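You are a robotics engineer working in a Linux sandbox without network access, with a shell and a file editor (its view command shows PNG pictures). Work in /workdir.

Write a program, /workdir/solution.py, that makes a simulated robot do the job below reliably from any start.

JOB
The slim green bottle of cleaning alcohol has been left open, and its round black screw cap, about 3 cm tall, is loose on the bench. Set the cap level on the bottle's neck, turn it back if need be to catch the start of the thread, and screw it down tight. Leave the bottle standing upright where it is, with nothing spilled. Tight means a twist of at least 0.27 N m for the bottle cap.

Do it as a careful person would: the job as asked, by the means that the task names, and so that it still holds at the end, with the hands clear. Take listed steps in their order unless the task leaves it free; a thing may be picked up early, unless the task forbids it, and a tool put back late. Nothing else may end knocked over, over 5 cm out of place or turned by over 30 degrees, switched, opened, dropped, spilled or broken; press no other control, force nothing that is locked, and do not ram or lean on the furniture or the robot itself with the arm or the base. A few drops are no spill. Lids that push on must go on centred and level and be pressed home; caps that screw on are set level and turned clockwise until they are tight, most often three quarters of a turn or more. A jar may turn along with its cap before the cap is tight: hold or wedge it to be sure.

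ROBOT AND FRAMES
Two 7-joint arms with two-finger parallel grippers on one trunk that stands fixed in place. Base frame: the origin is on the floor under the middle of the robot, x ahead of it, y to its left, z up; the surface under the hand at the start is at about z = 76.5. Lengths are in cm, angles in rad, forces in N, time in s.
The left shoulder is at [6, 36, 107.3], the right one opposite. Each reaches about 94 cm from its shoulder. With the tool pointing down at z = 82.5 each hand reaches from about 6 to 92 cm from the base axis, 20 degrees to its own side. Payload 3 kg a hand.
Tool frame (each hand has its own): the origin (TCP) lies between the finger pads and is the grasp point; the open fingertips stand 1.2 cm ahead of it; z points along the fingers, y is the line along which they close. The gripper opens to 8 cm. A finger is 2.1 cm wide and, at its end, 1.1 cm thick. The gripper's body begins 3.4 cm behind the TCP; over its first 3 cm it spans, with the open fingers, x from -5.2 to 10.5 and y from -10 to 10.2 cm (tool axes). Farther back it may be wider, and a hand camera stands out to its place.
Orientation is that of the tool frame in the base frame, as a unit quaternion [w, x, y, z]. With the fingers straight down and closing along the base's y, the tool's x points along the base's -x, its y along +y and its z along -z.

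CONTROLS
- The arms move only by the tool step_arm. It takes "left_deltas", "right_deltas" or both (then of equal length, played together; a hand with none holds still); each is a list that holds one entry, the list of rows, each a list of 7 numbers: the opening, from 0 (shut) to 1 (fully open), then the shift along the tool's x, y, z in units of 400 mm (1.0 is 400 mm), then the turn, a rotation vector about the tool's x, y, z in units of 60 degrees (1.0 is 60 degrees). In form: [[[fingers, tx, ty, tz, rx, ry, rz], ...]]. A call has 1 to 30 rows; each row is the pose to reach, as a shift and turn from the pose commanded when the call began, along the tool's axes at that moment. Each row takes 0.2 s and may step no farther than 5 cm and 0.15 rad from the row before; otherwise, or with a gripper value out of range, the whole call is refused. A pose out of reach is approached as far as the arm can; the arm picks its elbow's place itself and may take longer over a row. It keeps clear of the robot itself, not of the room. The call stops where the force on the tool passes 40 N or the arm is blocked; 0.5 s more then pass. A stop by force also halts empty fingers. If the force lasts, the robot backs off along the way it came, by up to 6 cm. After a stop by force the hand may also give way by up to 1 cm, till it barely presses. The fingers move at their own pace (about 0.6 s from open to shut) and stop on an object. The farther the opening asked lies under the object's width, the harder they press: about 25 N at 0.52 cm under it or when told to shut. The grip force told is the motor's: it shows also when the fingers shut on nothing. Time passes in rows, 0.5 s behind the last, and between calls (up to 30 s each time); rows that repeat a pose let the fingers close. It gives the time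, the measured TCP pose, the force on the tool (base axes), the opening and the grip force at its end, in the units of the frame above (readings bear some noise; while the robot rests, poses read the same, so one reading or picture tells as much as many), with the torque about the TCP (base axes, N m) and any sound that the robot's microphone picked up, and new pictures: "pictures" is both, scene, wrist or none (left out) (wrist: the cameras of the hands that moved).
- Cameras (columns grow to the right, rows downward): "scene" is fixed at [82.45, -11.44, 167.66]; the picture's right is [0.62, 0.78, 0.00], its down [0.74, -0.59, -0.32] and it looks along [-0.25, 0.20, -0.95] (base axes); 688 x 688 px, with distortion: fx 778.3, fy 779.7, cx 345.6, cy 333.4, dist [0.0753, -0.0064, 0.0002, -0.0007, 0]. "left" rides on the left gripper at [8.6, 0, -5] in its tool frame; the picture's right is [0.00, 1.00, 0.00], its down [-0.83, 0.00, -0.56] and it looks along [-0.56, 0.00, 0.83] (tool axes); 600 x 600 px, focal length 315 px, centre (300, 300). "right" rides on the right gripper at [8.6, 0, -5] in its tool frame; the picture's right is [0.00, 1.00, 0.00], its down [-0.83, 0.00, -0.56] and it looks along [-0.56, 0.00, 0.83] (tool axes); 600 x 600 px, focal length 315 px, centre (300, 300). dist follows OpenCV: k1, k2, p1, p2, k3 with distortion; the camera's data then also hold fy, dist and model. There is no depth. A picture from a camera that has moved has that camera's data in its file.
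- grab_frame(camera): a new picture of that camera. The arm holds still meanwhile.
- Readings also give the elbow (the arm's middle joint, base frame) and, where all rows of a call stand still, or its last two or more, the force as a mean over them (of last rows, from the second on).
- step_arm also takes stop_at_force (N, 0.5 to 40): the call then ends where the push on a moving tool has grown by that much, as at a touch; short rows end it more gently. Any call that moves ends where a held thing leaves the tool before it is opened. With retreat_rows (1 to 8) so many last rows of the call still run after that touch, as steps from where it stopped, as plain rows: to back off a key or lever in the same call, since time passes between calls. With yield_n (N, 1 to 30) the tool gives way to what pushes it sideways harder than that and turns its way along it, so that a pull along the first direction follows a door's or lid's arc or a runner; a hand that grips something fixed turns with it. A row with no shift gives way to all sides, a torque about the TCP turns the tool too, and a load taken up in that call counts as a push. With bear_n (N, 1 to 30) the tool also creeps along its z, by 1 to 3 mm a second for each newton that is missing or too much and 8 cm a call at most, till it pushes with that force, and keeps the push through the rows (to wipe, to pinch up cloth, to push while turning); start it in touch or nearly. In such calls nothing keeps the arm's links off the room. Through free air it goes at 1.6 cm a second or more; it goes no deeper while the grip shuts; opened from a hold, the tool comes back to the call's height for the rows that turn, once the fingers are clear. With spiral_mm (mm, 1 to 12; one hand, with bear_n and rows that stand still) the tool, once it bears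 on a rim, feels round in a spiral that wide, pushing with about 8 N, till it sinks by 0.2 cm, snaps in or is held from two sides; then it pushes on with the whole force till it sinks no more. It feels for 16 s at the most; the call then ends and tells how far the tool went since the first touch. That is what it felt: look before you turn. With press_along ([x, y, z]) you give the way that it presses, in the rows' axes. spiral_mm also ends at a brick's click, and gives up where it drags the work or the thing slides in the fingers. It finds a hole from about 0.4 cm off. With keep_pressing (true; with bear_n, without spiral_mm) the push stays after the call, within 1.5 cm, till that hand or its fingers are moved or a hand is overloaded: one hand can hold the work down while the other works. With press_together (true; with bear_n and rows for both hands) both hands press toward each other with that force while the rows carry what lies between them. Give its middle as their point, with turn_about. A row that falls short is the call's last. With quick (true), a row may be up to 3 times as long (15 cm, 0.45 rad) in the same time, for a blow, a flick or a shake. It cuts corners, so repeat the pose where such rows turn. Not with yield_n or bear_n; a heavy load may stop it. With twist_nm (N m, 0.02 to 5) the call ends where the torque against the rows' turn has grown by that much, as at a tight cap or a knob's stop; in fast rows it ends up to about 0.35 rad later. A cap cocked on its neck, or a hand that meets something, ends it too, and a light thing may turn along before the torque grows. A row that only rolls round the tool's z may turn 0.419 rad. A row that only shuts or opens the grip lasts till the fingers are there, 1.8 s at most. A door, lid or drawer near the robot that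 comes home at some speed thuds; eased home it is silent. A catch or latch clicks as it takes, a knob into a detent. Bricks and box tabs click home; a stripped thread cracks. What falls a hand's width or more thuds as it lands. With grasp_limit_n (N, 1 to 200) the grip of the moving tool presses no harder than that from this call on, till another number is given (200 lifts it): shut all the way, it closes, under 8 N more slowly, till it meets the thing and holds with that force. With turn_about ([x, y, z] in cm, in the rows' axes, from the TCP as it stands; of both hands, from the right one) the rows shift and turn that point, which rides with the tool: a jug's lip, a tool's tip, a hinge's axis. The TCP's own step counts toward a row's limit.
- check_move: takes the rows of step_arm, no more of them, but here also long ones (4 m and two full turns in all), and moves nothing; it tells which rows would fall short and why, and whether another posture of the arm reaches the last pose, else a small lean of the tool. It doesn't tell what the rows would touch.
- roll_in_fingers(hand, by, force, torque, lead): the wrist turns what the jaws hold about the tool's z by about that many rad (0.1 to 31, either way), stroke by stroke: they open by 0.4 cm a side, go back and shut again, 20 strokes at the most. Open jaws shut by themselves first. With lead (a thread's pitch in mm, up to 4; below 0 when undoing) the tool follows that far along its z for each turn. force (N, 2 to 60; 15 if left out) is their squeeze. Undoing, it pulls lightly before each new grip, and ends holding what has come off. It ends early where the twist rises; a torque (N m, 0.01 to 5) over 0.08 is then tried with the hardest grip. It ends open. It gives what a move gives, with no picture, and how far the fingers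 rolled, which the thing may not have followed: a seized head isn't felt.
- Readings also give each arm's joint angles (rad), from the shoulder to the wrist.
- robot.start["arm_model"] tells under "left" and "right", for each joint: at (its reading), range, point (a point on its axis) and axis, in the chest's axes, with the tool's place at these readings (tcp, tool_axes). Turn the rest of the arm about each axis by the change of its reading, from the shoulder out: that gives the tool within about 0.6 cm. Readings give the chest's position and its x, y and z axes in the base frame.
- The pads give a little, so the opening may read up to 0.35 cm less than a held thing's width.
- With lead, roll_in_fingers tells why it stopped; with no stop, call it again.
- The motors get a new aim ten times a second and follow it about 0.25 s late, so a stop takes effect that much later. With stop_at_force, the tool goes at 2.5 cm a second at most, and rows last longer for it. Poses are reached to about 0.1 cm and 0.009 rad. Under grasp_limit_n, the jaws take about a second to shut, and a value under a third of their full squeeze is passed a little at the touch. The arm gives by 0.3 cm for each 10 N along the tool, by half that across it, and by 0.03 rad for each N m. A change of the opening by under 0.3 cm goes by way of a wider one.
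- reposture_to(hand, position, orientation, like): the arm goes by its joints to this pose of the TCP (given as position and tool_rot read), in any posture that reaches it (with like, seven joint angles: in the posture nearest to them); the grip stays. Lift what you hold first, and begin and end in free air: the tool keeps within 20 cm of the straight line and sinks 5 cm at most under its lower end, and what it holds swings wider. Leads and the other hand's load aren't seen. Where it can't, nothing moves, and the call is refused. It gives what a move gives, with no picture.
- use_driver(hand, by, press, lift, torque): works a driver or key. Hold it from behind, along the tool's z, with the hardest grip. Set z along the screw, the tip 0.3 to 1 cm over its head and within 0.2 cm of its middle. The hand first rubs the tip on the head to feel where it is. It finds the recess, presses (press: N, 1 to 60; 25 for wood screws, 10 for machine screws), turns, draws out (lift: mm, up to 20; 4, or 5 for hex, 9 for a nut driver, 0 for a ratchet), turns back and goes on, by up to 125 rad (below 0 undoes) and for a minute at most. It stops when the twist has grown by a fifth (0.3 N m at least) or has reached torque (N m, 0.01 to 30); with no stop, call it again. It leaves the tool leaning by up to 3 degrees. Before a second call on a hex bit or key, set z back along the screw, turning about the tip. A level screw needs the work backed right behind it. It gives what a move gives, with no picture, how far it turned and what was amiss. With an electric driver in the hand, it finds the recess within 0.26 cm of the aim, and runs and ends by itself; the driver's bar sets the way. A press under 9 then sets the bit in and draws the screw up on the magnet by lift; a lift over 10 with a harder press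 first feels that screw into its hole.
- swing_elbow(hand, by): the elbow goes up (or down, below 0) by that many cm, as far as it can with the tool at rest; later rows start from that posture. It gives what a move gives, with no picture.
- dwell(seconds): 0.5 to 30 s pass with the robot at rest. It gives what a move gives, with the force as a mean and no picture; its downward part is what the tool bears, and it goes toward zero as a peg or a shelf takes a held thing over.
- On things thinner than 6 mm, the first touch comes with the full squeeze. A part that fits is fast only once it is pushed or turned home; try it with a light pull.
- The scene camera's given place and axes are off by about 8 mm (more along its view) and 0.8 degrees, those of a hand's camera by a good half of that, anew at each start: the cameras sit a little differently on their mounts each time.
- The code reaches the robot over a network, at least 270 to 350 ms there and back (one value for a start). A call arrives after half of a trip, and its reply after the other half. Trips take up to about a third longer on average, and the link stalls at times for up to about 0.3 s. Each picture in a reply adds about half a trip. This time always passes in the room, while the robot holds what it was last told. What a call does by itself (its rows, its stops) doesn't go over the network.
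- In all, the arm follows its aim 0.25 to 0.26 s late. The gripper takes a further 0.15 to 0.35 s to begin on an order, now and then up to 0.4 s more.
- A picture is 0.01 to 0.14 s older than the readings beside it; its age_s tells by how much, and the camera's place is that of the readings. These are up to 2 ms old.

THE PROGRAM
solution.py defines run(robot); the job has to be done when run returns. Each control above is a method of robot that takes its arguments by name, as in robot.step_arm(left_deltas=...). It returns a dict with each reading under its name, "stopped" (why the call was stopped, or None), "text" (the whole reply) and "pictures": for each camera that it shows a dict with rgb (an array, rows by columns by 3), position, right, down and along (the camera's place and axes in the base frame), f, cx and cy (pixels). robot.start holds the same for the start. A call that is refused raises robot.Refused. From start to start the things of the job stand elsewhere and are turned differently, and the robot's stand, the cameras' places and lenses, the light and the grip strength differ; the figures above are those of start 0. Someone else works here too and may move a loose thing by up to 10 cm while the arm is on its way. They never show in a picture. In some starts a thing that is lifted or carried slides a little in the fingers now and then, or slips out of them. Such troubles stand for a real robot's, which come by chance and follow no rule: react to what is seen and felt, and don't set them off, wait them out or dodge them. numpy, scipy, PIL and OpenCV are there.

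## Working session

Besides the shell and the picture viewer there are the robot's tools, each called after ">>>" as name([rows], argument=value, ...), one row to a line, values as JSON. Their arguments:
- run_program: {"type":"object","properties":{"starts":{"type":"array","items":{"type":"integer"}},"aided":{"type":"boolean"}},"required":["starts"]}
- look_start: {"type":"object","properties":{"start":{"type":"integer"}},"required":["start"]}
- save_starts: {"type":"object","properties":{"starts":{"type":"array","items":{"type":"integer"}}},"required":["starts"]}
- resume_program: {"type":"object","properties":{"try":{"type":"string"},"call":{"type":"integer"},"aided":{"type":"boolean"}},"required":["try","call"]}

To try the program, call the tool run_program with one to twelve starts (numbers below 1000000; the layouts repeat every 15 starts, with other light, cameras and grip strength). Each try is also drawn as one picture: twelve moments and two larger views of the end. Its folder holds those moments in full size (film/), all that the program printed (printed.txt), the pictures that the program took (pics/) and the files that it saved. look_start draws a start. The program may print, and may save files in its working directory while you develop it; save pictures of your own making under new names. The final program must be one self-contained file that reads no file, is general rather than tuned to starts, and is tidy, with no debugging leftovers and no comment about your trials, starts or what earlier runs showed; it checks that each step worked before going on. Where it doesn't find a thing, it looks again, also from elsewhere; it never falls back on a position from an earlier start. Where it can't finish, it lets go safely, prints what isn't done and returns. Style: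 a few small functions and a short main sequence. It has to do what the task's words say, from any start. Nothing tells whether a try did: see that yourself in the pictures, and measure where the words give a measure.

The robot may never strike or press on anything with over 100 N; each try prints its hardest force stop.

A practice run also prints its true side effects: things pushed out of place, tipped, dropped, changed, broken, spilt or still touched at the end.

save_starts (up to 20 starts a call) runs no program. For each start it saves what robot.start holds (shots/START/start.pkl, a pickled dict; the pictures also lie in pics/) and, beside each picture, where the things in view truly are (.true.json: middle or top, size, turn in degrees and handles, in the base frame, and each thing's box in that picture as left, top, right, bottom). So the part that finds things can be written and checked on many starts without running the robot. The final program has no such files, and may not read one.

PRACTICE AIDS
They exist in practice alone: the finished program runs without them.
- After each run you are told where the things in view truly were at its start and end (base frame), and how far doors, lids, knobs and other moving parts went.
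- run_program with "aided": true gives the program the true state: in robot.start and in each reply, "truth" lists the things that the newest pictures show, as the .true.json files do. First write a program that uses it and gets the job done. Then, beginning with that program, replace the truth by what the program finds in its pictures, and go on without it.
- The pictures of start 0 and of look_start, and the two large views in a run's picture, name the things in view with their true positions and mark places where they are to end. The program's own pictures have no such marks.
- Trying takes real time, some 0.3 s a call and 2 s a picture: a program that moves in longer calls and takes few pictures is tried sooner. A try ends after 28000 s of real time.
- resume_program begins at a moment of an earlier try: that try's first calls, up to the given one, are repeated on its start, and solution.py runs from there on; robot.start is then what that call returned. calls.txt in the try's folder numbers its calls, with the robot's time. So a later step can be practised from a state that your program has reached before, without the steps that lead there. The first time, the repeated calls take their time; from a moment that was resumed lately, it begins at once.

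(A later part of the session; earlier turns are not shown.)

```bash
cd /workdir; cat tail.py; echo ------; cat inj.py; echo -----; diff main_v6.py main.py
```

```text
# ======== development tracing
import functools, time
np.set_printoptions(precision=2, suppress=True, linewidth=170)
_P=[]; _LOG=[]
def _fmt(v):
    if isinstance(v,(tuple,list)): return ' '.join(_fmt(x) for x in v)
    if isinstance(v,(float,np.floating)): return '%.2f'%v
    return str(v)
def _wrap(name,show=lambda a,r:_fmt(r),tag=None):
    f=globals()[name]
    @functools.wraps(f)
    def g(*a,**k):
        r=f(*a,**k); s=show(a,r)
        if s is not None:
            _LOG.append('## '+name+' '+s)
            if tag: _P.append(tag+' '+s)
        return r
    globals()[name]=g
_climb=climb; _Q=[0]
def climb(*a):
    r=_climb(*a); _Q[0]=r; return r
_wrap('fit_bottle')
_wrap('fit_bottle_from_above',lambda a,r:_fmt(_Q[0]))
_wrap('fit_held_cap',lambda a,r:_fmt(_Q[0]))
_wrap('fit_cap',lambda a,r:_fmt([a[2],r,np.quantile(cap_edges(a[0],*r,1.3,a[2]),[.15,.6],axis=1).round(1).tolist()]))
_wrap('spot_cap',lambda a,r:r and _fmt([a[1],r[0].round(1),r[1][:2] if not r[1][2] else 'up']),tag='cap')
_wrap('grasp_cap',lambda a,r:_fmt(a[0].angles(a[0].rotation)[:2].round()),tag='G')
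def _io(a,r):
    v,m,ax=a; m=at(_Q[0][0],m[2]); h,q=(v.sample("dark", v.project(m+1.5*ax + ring(ax, r))) for r in (0.6, 1.05)); return '%.2f'%(np.median(h-q))
_wrap('is_open',_io,tag='open')
_wrap('calibrate',lambda a,r:_fmt([a[0].mount[:3],np.degrees(a[0].mount[3:])]))
_wrap('put_down',lambda a,r:'%d'%a[1],tag='put')
_TW=[]
_wrap('turn_step',lambda a,r:_TW.append((a[1],round(100*r))))
def _tc(a,r):
    s='%d'%sum(t[0] for t in _TW); _LOG.append('## twists '+' '.join(str(t[1]) for t in _TW)); _TW.clear(); return s
_wrap('turn_cap',_tc,tag='turn')
_read=Hand.read
def _r(self,reply):
    _read(self,reply)
    h=self.name; o='left' if h=='right' else 'right'
    _LOG.append(f"{reply['t']} {h[0]} {self.position} {self.angles(self.rotation).round(0)} w{self.width} g{reply[h+'_gripper_force']} F{self.force} T{self.torque} J{np.round(reply[h+'_joint angles'],1)} oF{reply[o+'_contact_force']} {reply.get('stopped') or ''} "+' '.join(l for l in reply.get('text','').split('\n') if 'out of reach' in l or 'heard' in l))
    _F[0]=max(_F[0],np.linalg.norm(self.force))
    if reply.get('stopped'): _P.append(f"STOP z{self.position[2]:.1f}" if 'the force on' in reply['stopped'] else f"STOP t{reply['t']} {self.position.round(0)} "+reply['stopped'].split(': ')[-1][:22])
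    if 'out of reach' in reply.get('text',''): _P.append(f"REACH t{reply['t']}")
_F=[0]
Hand.read=_r
_look=Hand.look; _T=[None]
def _l(self):
    r=self.robot.grab_frame(camera=self.name)
    for o in r.get('truth',[]):
        if o['name']=='bottle cap' and self.opening>0:
            s=f"{o['centre']} y{o['yaw']} t{o.get('tilt')}"
            if s!=_T[0]: _LOG.append('## TRUE '+s); _T[0]=s; _TT[0]=s
    _LOG.append('## look '+self.name)
    return View(r["pictures"][self.name], self.mount)
_TT=[None]
Hand.look=_l
_fc=find_cap
def find_cap(*a):
    try: return _fc(*a)
    finally:
        if _TT[0]: _P.append('TRUE '+_TT[0]); _TT[0]=None
_feel=feel_onto_neck
def feel_onto_neck(left,o,taps):
    n=len(_LOG)
    try: return _feel(left,o,taps)
    finally: _P.append(f'taps {len(_LOG)-n} {(left.position-o)[:2]}')
_run=run
def run(robot):
    try: _run(robot)
    finally:
        open('log.txt','w').write('\n'.join(_LOG))
        print(' | '.join(p for i,p in enumerate(_P) if p[:3]!='cap' or p[:14] not in [q[:14] for q in _P[:i]])[:1800],'maxF %.0f'%_F[0])
------


# ======== drop injection
ATTEMPTS=4
_sc=set_cap; _N=[0]; NDROP=2
def set_cap(left,right,mouth):
    if _N[0]>=NDROP: return _sc(left,right,mouth)
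    _N[0]+=1
    rng=np.random.default_rng(int(abs(left.mount[0])*1e6)+int(abs(right.mount[0])*1e6)+_N[0])
    m=ready_cap(left,right,mouth); grasp_cap(left, mouth, m + 0.9 * UP, left.bearing(m) + GRASP_YAWS, [CARRY_PITCH])
    f=rng.uniform(-.3,.6 if _N[0]==1 else 1)
    a=at(left.aim[0],97); yaw=left.bearing(mouth)+8; b=mouth+5.5*UP-4.5*heading(yaw)
    if f>0: left.go(a)
    else: a,b=left.aim[0],a; f=1+f/.45
    n=int(np.linalg.norm(b-a)/3)+1; k=max(int(f*n)-2,0); m=min(k+4,n)
    back=left.aim[1].inv()
    rows=[np.r_[0 if i<k else 3.0/8,back.apply((b-a)*(i+1)/n)/40,0,0,0].tolist() for i in range(m)]
    left.read(left.robot.step_arm(left_deltas=[rows])); left.aim=left.position,left.rotation
    left.grip(4.4); _P.append(f'DROP {left.position.round(0)}')
    raise Trouble('inj')
-----
311c311,312
<         return np.linalg.norm(self.position - position) < tolerance and (self.rotation.inv() * rotation).magnitude() < 0.08
---
>         turn = (self.rotation.inv() * rotation).magnitude()
>         return np.linalg.norm(self.position - position) < tolerance and turn < 0.08
336a338,343
>     def let_go(self):
>         """Opens shut fingers in small steps, so that a light thing does not follow one of them."""
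>         if self.opening == 0:
>             for opening in self.width + np.array([-0.2, 0.15, 0.5, 1.8]):
>                 self.grip(max(opening, 0))
> 
346,347c353
<         if self.opening == 0:
<             self.grip(self.width + 2)
---
>         self.let_go()
449a456
>         meets_hand = (np.abs(bottle - [2.5, 0, -20]) < [10.5, 13, 19]).all(1).any()
451c458
<         return np.hypot(*wrist[:2]) < DOWN_REACH - 2 and not (np.abs(bottle - [2.5, 0, -20]) < [10.5, 13, 19]).all(1).any()
---
>         return np.hypot(*wrist[:2]) < DOWN_REACH - 2 and not meets_hand
551c558
<     left.grip(5)
---
>     left.let_go()
640,641c647
<         left.grip(4.6)
<         left.grip(5.8)
---
>         left.let_go()
```

```bash
cd /workdir; sed -n 272,365p main.py; cat main.py tail.py inj.py > solution.py; python -c "import solution"
```

```text
    def __init__(self, robot, name):
        self.robot, self.name = robot, name
        self.side = 1 if name == "left" else -1
        self.shoulder = np.array([6.0, 36.0 * self.side, 107.3])
        self.mount, self.first_views, self.views, self.cap_home = np.zeros(6), {}, [], None
        self.read(robot.start)
        self.aim, self.opening = (self.position, self.rotation), self.width

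    def read(self, reply):
        self.position = np.array(reply[self.name + "_position"], float)
        self.rotation = Rotation.from_quat(np.roll(reply[self.name + "_tool_rot"], -1))
        self.width = reply[self.name + "_width"]
        self.force = np.array(reply.get(self.name + "_mean force", reply[self.name + "_contact_force"]))
        self.torque = np.array(reply[self.name + "_torque"])

    def look(self):
        return View(self.robot.grab_frame(camera=self.name)["pictures"][self.name], self.mount)

    def bearing(self, point):
        return yaw_of(point - self.shoulder)

    def angles(self, rotation):
        """Yaw, pitch and roll, with the yaw inside the wrist's range."""
        yaw, roll, tip = rotation.as_euler("ZXY", degrees=True)
        lowest = -180 - 60 * self.side
        return np.array([(yaw - lowest) % 360 + lowest, 180 - tip % 360, roll])

    def follow(self, poses, **limits):
        """Plays one row for each pose; tells whether the hand got to the last one."""
        start, back = self.aim[0], self.aim[1].inv()
        rows = [np.r_[min(self.opening / 8, 1), back.apply(position - start) / 40,
                      (back * rotation).as_rotvec(degrees=True) / 60].tolist() for position, rotation in poses]
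        reply = self.robot.step_arm(**{self.name + "_deltas": [rows]}, **limits)
        self.read(reply)
        arrived = not reply["stopped"] and self.is_at(*poses[-1])
        self.aim = poses[-1] if arrived else (self.position, self.rotation)
        return arrived

    def is_at(self, position, rotation, tolerance=1.0):
        turn = (self.rotation.inv() * rotation).magnitude()
        return np.linalg.norm(self.position - position) < tolerance and turn < 0.08

    def shift(self, *places):
        """Small shifts without turning; the last place is held so that the force reads as a mean."""
        arrived = self.follow([(place, self.aim[1]) for place in places + places[-1:] * 2])
        check(arrived, f"the {self.name} hand was stopped")

    def travel(self, position, rotation=None, pace=3.0, **limits):
        """A straight move at `pace` cm a row; tells whether it arrived."""
        rotation = self.aim[1] if rotation is None else rotation
        start, end = np.r_[self.aim[0], self.angles(self.aim[1])], np.r_[position, self.angles(rotation)]
        count = int(max(np.linalg.norm((end - start)[:3]) / pace, np.linalg.norm((end - start)[3:]) / 7)) + 1
        poses = [(row[:3], attitude(*row[3:])) for row in np.linspace(start, end, count + 1)[1:]]
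        return all(self.follow(poses[first:first + 22], **limits) for first in range(0, count, 22))

    def go(self, position, rotation=None, exact=False, **options):
        """A move through free air that has to arrive."""
        check(self.travel(position, rotation, **options), f"the {self.name} hand was stopped")
        self.aim = self.position, self.rotation
        if exact:
            self.shift(position)

    def grip(self, opening):
        self.opening = opening
        self.follow([self.aim])

    def let_go(self):
        """Opens shut fingers in small steps, so that a light thing does not follow one of them."""
        if self.opening == 0:
            for opening in self.width + np.array([-0.2, 0.15, 0.5, 1.8]):
                self.grip(max(opening, 0))

    def holds(self, radius):
        return self.opening == 0 and abs(self.width - 2 * radius + 0.1) < 0.3

    def rise(self, **limits):
        return self.travel(at(self.aim[0], max(self.aim[0][2], SAFE_Z)), **limits)

    def park(self, unwind=False):
        """Lets go, rises and goes back to its own side; `unwind` also restores the arm's posture."""
        position, rotation = self.shoulder + [60, 0, 0], attitude(0)
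        self.let_go()
        self.rise()
        parked = self.travel(position, rotation)
        if (unwind and parked) or (not parked and self.travel(at(self.position, 115))):
            with suppress(self.robot.Refused):
                self.read(self.robot.reposture_to(hand=self.name, position=position.tolist(), like=REST_JOINTS,
                                                  orientation=np.roll(rotation.as_quat(), 1).tolist()))
        self.aim = self.position, self.rotation


# ---------------------------------------------------------------- the steps of the job

def survey(hand, spot, angles):
```

>>> run_program(starts=[0,1,4], aided=true)

```text
start 0: the program ran to its end; ended at 399 s after 162 calls; force stops 0; side effects: none; picture: runs/042_start0/film.png
truly, at the start (base frame, cm): alcohol bottle middle [81.4, -8.3, 84.0], turned 169.0 degrees; short stand iron plug middle [58.7, -28.0, 80.1], turned 90.0 degrees; iron strip switch middle [58.6, -22.5, 78.1], turned to -12.0 degrees (shut -12.0, open 12.0); worn green sponge middle [71.8, -16.2, 78.0]; spring stand iron cord middle [72.1, -24.8, 78.0]; spring stand iron plug middle [58.7, -34.0, 80.1], turned 90.0 degrees; spare led board middle [77.0, -20.1, 79.3], turned -93.0 degrees; short stand iron cord middle [73.1, -26.3, 77.1]; flux brush middle [74.1, -28.9, 77.0], turned -85.0 degrees; spare led bulb middle [80.9, -20.3, 78.4], turned -93.0 degrees; teal sponge middle [74.7, -8.6, 78.3]; red test probe middle [64.4, 34.6, 75.5], turned 97.0 degrees; spare bulb diffuser middle [79.5, -28.0, 78.3], turned -90.0 degrees; red probe lead middle [60.5, 36.2, 75.3]; tweezer leaf middle [58.2, 25.9, 75.4], turned to -0.0 degrees (shut 0.0, open 4.0); tweezers middle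 [57.9, 27.2, 75.5], turned 76.0 degrees
truly, at the end (base frame, cm): alcohol bottle middle [81.4, -8.3, 84.0], turned 169.0 degrees; spring stand iron plug middle [58.7, -34.0, 80.1], turned 90.0 degrees; short stand iron plug middle [58.7, -28.0, 80.1], turned 90.0 degrees; faulty led board middle [68.7, 46.2, 77.8], turned -104.0 degrees; thread seal tape spool middle [71.1, 32.0, 76.3], turned -90.0 degrees; amber screwdriver middle [71.4, 39.3, 75.7], turned -151.0 degrees; red test probe middle [64.4, 34.6, 75.5], turned 97.0 degrees; spring stand iron cord middle [72.1, -24.8, 78.0]; flux brush middle [74.1, -28.9, 77.0], turned -85.0 degrees; faulty led bulb middle [72.5, 45.2, 76.9], turned -104.0 degrees; red probe lead middle [60.5, 36.2, 75.3]; short stand iron cord middle [73.1, -26.3, 77.1]; spare bulb diffuser middle [79.5, -28.0, 78.3], turned -90.0 degrees; iron strip switch middle [58.6, -22.5, 78.1], turned to -12.0 degrees (shut -12.0, open 12.0); driver chip middle [58.3, 38.0, 75.1], turned -50.0 degrees; black probe lead middle [64.7, 46.9, 75.4]
truly, parts that move: iron strip switch turns from -12 (shut) to 12 (open) degrees: -12 at the start, -12 to -12 on the way, -12 at the end; tweezer leaf turns from 0 (shut) to 4 (open) degrees: -0 at the start, -0 to -0 on the way, -0 at the end; spring stand iron heat wheel turns from 0 (shut) to 270 (open) degrees: 162 at the start, 162 to 162 on the way, 162 at the end; short stand iron heat wheel turns from 0 (shut) to 270 (open) degrees: 162 at the start, 162 to 162 on the way, 162 at the end; pump release button slides from 0 (shut) to 3 (open) mm: -0 at the start, -0 to -0 on the way, -0 at the end; pump plunger slides from 0 (shut) to 40 (open) mm: 38 at the start, 38 to 38 on the way, 38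 at the end; multimeter dial turns from 0 (shut) to 345 (open) degrees: 345 at the start, 345 to 345 on the way, 345 at the end; multimeter power button slides from 0 (shut) to 2 (open) mm: -0 at the start, -0 to -0 on the way, -0 at the end
Trouble: inj.
Trouble: inj.
Trouble: there is no room to grasp the cap.
Trouble: there is no room to grasp the cap.
Not done: the cap is not screwed on tight.
cap dark [67.  20.  76.3] up | TRUE [67.0, 20.0, 76.5] y-90.0 t0 | open -0.05 | G [-165.  -35.] | DROP [71.  9. 97.] | cap dark [67.5 19.7 76.4] up | TRUE [67.5, 19.7, 76.5] y-82.0 t0 | open 0.04 | G [-165.  -35.] | DROP [76. -4. 97.] | cap new [71.8  1.4 76.3] [0.95 0.31] | TRUE [71.8, 1.4, 76.4] y-76.0 t85 | STOP z79.9 | TRUE [71.8, 1.4, 76.3] y-76.0 t86 | STOP z79.9 maxF 2

start 1: the program ran to its end; ended at 820 s after 350 calls; force stops 0; side effects: alcohol/cap was dropped, not set down; picture: runs/042_start1/film.png
truly, at the start (base frame, cm): alcohol bottle middle [71.6, -1.8, 84.0], turned 178.0 degrees; bottle cap middle [57.0, 25.0, 76.5], turned -90.0 degrees; tweezer leaf middle [48.2, 30.9, 75.4], turned to -0.0 degrees (shut 0.0, open 4.0); tweezers middle [47.9, 32.2, 75.5], turned 76.0 degrees; red test probe middle [54.4, 39.6, 75.5], turned 97.0 degrees; thread seal tape spool middle [61.1, 37.0, 76.3], turned -90.0 degrees; red probe lead middle [50.5, 41.2, 75.3]; bridge rectifier middle [61.2, 31.0, 75.2], turned -98.0 degrees; amber screwdriver middle [61.4, 44.3, 75.7], turned -151.0 degrees; driver chip middle [48.3, 43.0, 75.1], turned -50.0 degrees; desoldering pump middle [60.7, 17.5, 76.3], turned -173.0 degrees; faulty led board middle [58.7, 51.2, 77.8], turned -104.0 degrees; pump release button middle [64.6, 17.9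, 77.5], slid to -0.0 (shut 0.0, open 0.3); faulty led bulb middle [62.5, 50.2, 76.9], turned -104.0 degrees; pump plunger middle [66.3, 18.1, 76.6], slid to 3.8 (shut 0.0, open 4.0); black probe lead middle [54.7, 51.9, 75.4]
truly, at the end (base frame, cm): alcohol bottle middle [71.5, -1.9, 84.0], turned 179.0 degrees; thread seal tape spool middle [61.1, 37.0, 76.3], turned -90.0 degrees; multimeter dial middle [77.3, 24.5, 79.7], turned to 345.0 degrees (shut 0.0, open 345.0); orange screwdriver middle [89.0, 34.0, 82.4], turned 12.0 degrees; multimeter power button middle [80.7, 27.3, 80.2], slid to -0.0 (shut 0.0, open 0.2); spare bulb diffuser middle [69.5, -23.0, 78.3], turned -90.0 degrees; spring stand iron plug middle [48.7, -29.0, 80.1], turned 90.0 degrees; bridge rectifier middle [61.2, 31.0, 75.2], turned -98.0 degrees; amber screwdriver middle [61.4, 44.3, 75.7], turned -151.0 degrees; flux brush middle [64.1, -23.9, 77.0], turned -85.0 degrees; socket board switch middle [97.2, -26.5, 101.1], turned to 12.0 degrees (shut -12.0, open 12.0); precision screwdriver middle [73.0, 43.5, 75.7], turned -103.0 degrees; faulty led bulb middle [62.5, 50.2, 76.9], turned -104.0 degrees; short stand iron cord middle [63.2, -21.3, 77.3]; spring stand iron cord middle [62.1, -19.8, 78.0]; red test probe middle [54.4, 39.6, 75.5], turned 97.0 degrees
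truly, parts that move: tweezer leaf turns from 0 (shut) to 4 (open) degrees: -0 at the start, -0 to -0 on the way, -0 at the end; pump release button slides from 0 (shut) to 3 (open) mm: -0 at the start, -0 to -0 on the way, -0 at the end; pump plunger slides from 0 (shut) to 40 (open) mm: 38 at the start, 38 to 38 on the way, 38 at the end; multimeter dial turns from 0 (shut) to 345 (open) degrees: 345 at the start, 345 to 345 on the way, 345 at the end; multimeter power button slides from 0 (shut) to 2 (open) mm: -0 at the start, -0 to -0 on the way, -0 at the end; spring stand iron heat wheel turns from 0 (shut) to 270 (open) degrees: 162 at the start, 162 to 162 on the way, 162 at the end; short stand iron heat wheel turns from 0 (shut) to 270 (open) degrees: 162 at the start, 162 to 162 on the way, 162 at the end; iron strip switch turns from -12 (shut) to 12 (open) degrees: -12 at the start, -12 to -12 on the way, -12 at the end
Trouble: inj.
Trouble: inj.
The cap is on and tight, with a twist of 0.38 N m.
cap dark [57.  25.  76.4] up | TRUE [57.0, 25.0, 76.5] y-90.0 t0 | open -0.03 | G [-162.  -35.] | DROP [62. 13. 97.] | cap dark [58.8 23.9 76.2] [ 0.1 -1. ] | TRUE [58.7, 23.9, 76.3] y-175.0 t90 | open -0.00 | G [-84.  15.] | STOP z77.5 | put -52 | cap dark [56.6 24.9 76.4] up | TRUE [56.6, 24.9, 76.5] y-172.0 t0 | open 0.08 | G [-163.  -35.] | DROP [63. 10. 97.] | cap new [61.  11.5 76.3] up | TRUE [61.0, 11.5, 76.5] y-88.0 t180 | G [-144.   -5.] | STOP z78.0 | put -4 | TRUE [57.0, 25.0, 76.5] y-109.0 t180 | open 1.10 | G [-162.   15.] | STOP z77.7 | put -52 | cap dark [56.9 25.2 76.1] [0.95 0.3 ] | TRUE [56.9, 25.2, 76.3] y-72.0 t90 | open 0.67 | G [-162.   15.] | STOP z77.6 | put -52 | cap dark [56.7 24.9 76.4] up | TRUE [56.7, 24.9, 76.5] y-46.0 t0 | open -0.01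 | G [-163.  -35.] | taps 7 [-0.   -0.12] | turn 150 | turn 115 maxF 8

start 4: the program ran to its end; ended at 426 s after 180 calls; force stops 0; side effects: none; picture: runs/042_start4/film.png
truly, at the start (base frame, cm): alcohol bottle middle [71.3, -12.7, 84.0], turned -72.0 degrees; short stand iron plug middle [48.7, -33.0, 80.1], turned 90.0 degrees; spring stand iron cord middle [62.1, -29.8, 78.0]; worn green sponge middle [61.8, -21.2, 78.0]; iron strip switch middle [48.6, -27.5, 78.1], turned to -12.0 degrees (shut -12.0, open 12.0); spare led board middle [67.0, -25.1, 79.3], turned -93.0 degrees; spring stand iron plug middle [48.7, -39.0, 80.1], turned 90.0 degrees; short stand iron cord middle [63.1, -31.3, 77.1]; bottle cap middle [57.0, 15.0, 76.5], turned -90.0 degrees; flux brush middle [64.1, -33.9, 77.0], turned -85.0 degrees; spare led bulb middle [70.9, -25.3, 78.4], turned -93.0 degrees; spare bulb diffuser middle [69.5, -33.0, 78.3], turned -90.0 degrees; teal sponge middle [64.7, -13.6, 78.3]; thread seal tape spool middle [61.1, 27.0, 76.3], turned -90.0 degrees; bridge rectifier middle [61.2, 21.0, 75.2], turned -98.0 degrees; tweezer leaf middle [48.2, 20.9, 75.4], turned to -0.0 degrees (shut 0.0, open 4.0)
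truly, at the end (base frame, cm): alcohol bottle middle [71.3, -12.7, 84.0], turned -72.0 degrees; flux tub middle [88.0, 40.0, 91.1], turned -90.0 degrees; spare bulb diffuser middle [69.5, -33.0, 78.3], turned -90.0 degrees; spring stand iron cord middle [62.2, -29.9, 78.0]; spare led board middle [67.0, -25.1, 79.3], turned -93.0 degrees; plastic tub middle [82.8, -29.5, 84.0], turned -90.0 degrees; flux brush middle [64.1, -33.9, 77.0], turned -85.0 degrees; short stand iron cord middle [63.1, -31.3, 77.1]; faulty led bulb middle [62.5, 40.2, 76.9], turned -104.0 degrees; faulty led board middle [58.7, 41.2, 77.8], turned -104.0 degrees; spare led bulb middle [70.9, -25.3, 78.4], turned -93.0 degrees; socket board switch middle [97.2, -36.5, 101.1], turned to 12.0 degrees (shut -12.0, open 12.0); precision screwdriver middle [73.0, 33.5, 75.7], turned -103.0 degrees; amber screwdriver middle [61.4, 34.3, 75.7], turned -151.0 degrees; dc supply voltage knob middle [85.0, 39.3, 80.9], turned to 20.0 degrees (shut 0.0, open 270.0); thread seal tape spool middle [61.1, 27.0, 76.3], turned -90.0 degrees
truly, parts that move: iron strip switch turns from -12 (shut) to 12 (open) degrees: -12 at the start, -12 to -12 on the way, -12 at the end; tweezer leaf turns from 0 (shut) to 4 (open) degrees: -0 at the start, -0 to -0 on the way, -0 at the end; spring stand iron heat wheel turns from 0 (shut) to 270 (open) degrees: 162 at the start, 162 to 162 on the way, 162 at the end; short stand iron heat wheel turns from 0 (shut) to 270 (open) degrees: 162 at the start, 162 to 164.4 on the way, 164.4 at the end; dc supply voltage knob turns from 0 (shut) to 270 (open) degrees: 20 at the start, 20 to 20 on the way, 20 at the end; multimeter dial turns from 0 (shut) to 345 (open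) degrees: 345 at the start, 345 to 345 on the way, 345 at the end; pump release button slides from 0 (shut) to 3 (open) mm: -0 at the start, -0 to -0 on the way, -0 at the end; pump plunger slides from 0 (shut) to 40 (open) mm: 38 at the start, 38 to 38 on the way, 38 at the end
Trouble: inj.
Trouble: there is no room to grasp the cap.
Trouble: the left hand was stopped.
Trouble: the left hand was stopped.
Not done: the cap is not screwed on tight.
cap dark [57.  15.  76.3] up | TRUE [57.0, 15.0, 76.5] y-90.0 t0 | open -0.04 | G [-172.  -35.] | DROP [63. -0. 97.] | cap dark [75.4  1.3 76.2] [ 0.94 -0.33] | TRUE [75.3, 1.3, 76.3] y-108.0 t90 | STOP z80.5 | STOP z81.7 | STOP z84.7 | STOP z84.6 | STOP z84.9 | STOP z80.3 | STOP z81.6 | REACH t317.4 | STOP z80.4 | STOP z81.6 | REACH t415.4 maxF 3
```

View /workdir/runs/042_start0/film.png

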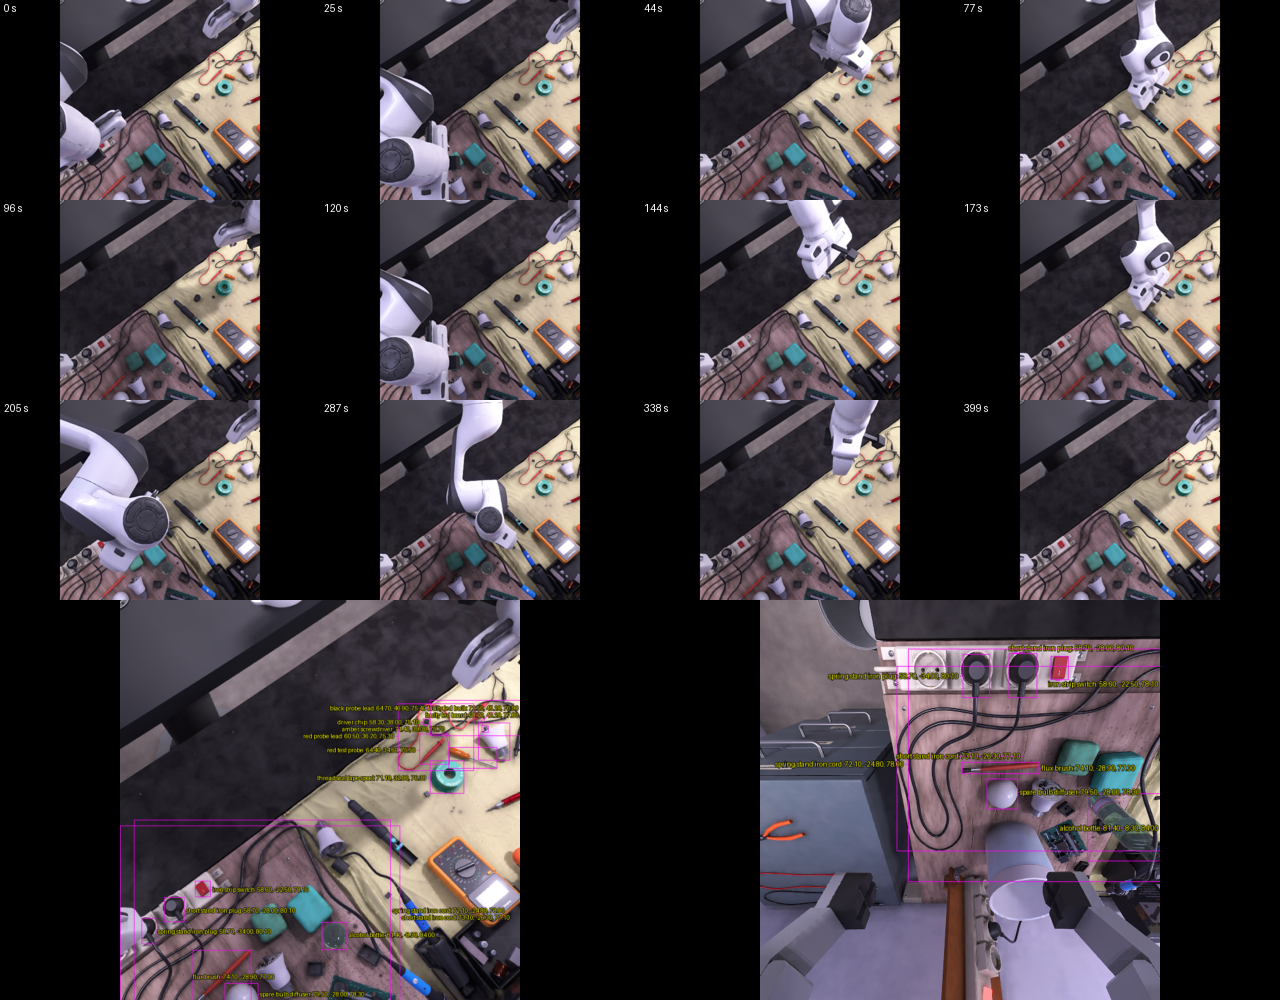

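View /workdir/runs/042_start4/film.png

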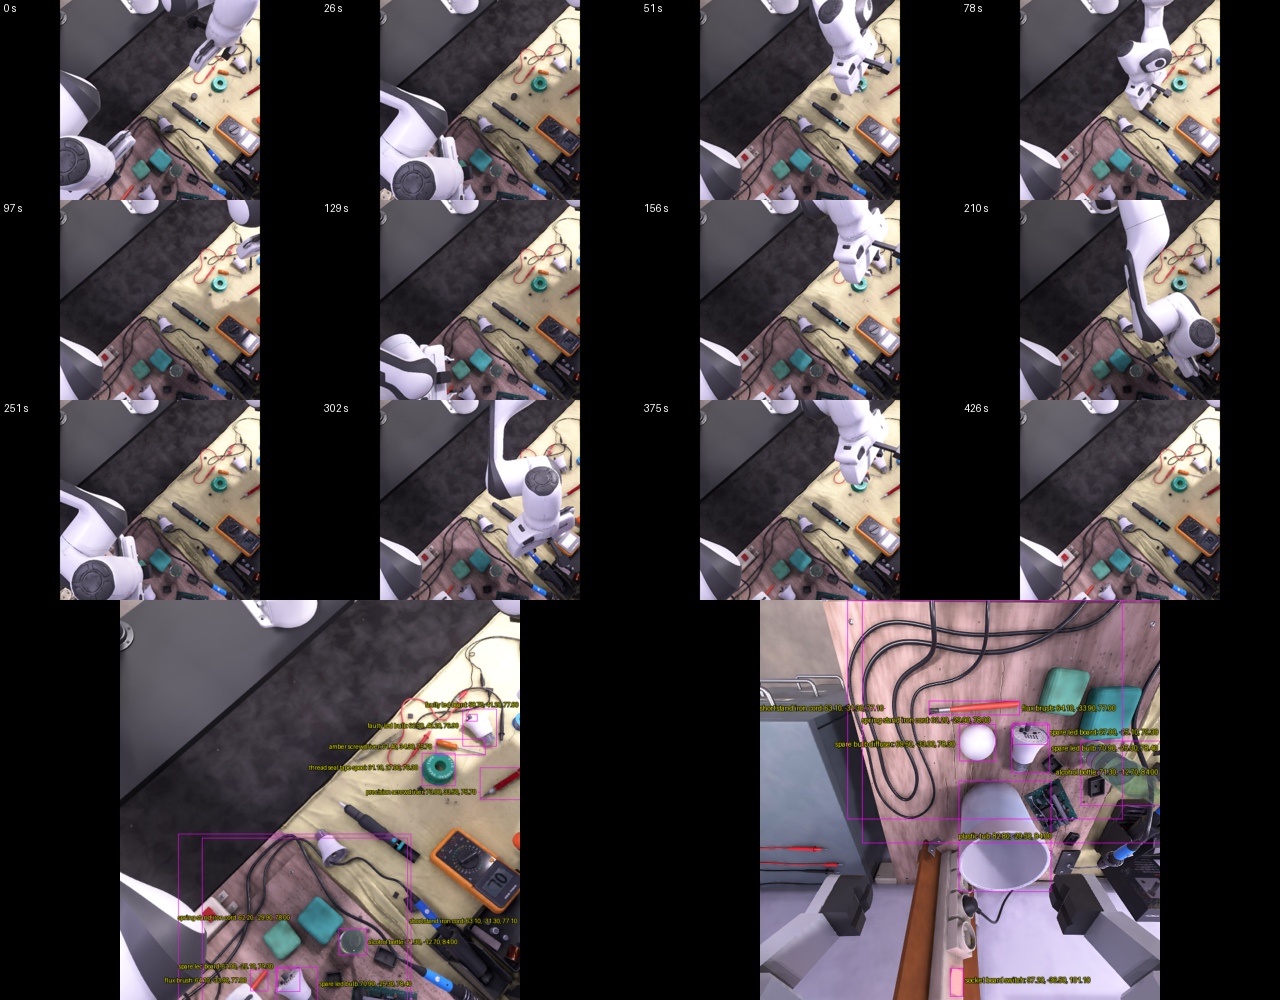

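```bash
cd /workdir; ls runs/042_start0 runs/042_start0/pics | head -120; grep -n "TRUE\|spot_cap\|force on\|look" runs/042_start0/log.txt | cut -c1-220 | tail -50
```

```text
runs/042_start0:
calls.txt
film
film.png
log.txt
pics
printed.txt
solution.py

runs/042_start0/pics:
000_left.json
000_left.png
000_right.json
000_right.png
000_scene.json
000_scene.png
004_right.json
004_right.png
007_right.json
007_right.png
009_right.json
009_right.png
012_right.json
012_right.png
014_right.json
014_right.png
020_right.json
020_right.png
025_left.json
025_left.png
027_left.json
027_left.png
030_left.json
030_left.png
033_left.json
033_left.png
035_left.json
035_left.png
041_left.json
041_left.png
062_right.json
062_right.png
064_right.json
064_right.png
067_right.json
067_right.png
069_right.json
069_right.png
071_right.json
071_right.png
077_right.json
077_right.png
082_left.json
082_left.png
084_left.json
084_left.png
086_left.json
086_left.png
089_left.json
089_left.png
091_left.json
091_left.png
097_left.json
097_left.png
116_right.json
116_right.png
118_right.json
118_right.png
120_right.json
120_right.png
122_right.json
122_right.png
125_right.json
125_right.png
130_right.json
130_right.png
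134_left.json
134_left.png
136_left.json
136_left.png
139_left.json
139_left.png
141_left.json
141_left.png
143_left.json
143_left.png
157_right.json
157_right.png
159_right.json
159_right.png
162_right.json
162_right.png
164_right.json
164_right.png
166_right.json
166_right.png
171_right.json
171_right.png
175_left.json
175_left.png
177_left.json
177_left.png
180_left.json
180_left.png
182_left.json
182_left.png
184_left.json
184_left.png
26:## TRUE [67.0, 20.0, 76.5] y-90.0 t0
27:## look left
29:## look left
31:## look left
33:## look left
35:## look left
38:## spot_cap dark [67.  20.  76.3] up
42:## look left
60:## look right
62:## look right
64:## look right
66:## look right
68:## look right
73:## look right
79:## TRUE [67.5, 19.7, 76.5] y-82.0 t0
80:## look left
82:## look left
84:## look left
86:## look left
88:## look left
90:## spot_cap dark [67.5 19.7 76.4] up
94:## look left
112:## look right
114:## TRUE [71.8, 1.4, 76.4] y-76.0 t85
115:## look right
117:## look right
119:## look right
121:## look right
126:## look right
132:## look left
134:## look left
136:## look left
138:## look left
140:## look left
147:## spot_cap new [71.8  1.4 76.3] [0.95 0.31]
151:285.7 l [71.84  1.36 79.94] [-72.  -5.   0.] w4.39 g0.0 F[0.3 0.  1.4] T[ 0.02  0.   -0.05] J[ 0.4  1.   0.2  1.2 -0.3  1.  -0.6] oF[0.8, 0.4, 0.4] stopped in row 9 (left hand): the force on the tool changed by as mu
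159:## look right
161:## TRUE [71.8, 1.4, 76.3] y-76.0 t86
162:## look right
164:## look right
166:## look right
168:## look right
173:## look right
179:## look left
181:## look left
183:## look left
185:## look left
187:## look left
194:## spot_cap new [71.8  1.4 76.2] [0.95 0.31]
198:389.1 l [71.9   1.31 79.91] [-72.  -5.   0.] w4.4 g0.1 F[-0.7 -0.5  1.4] T[ 0.03 -0.1  -0.01] J[ 0.4  1.   0.2  1.2 -0.3  1.  -0.6] oF[-0.4, 0.0, 0.1] stopped in row 10 (left hand): the force on the tool changed by a
```

```bash
cd /workdir; cp main.py solution.py; python -c "import solution"; md5sum solution.py
```

```text
41d46af614f5661265bdff8a40f65982  solution.py
```

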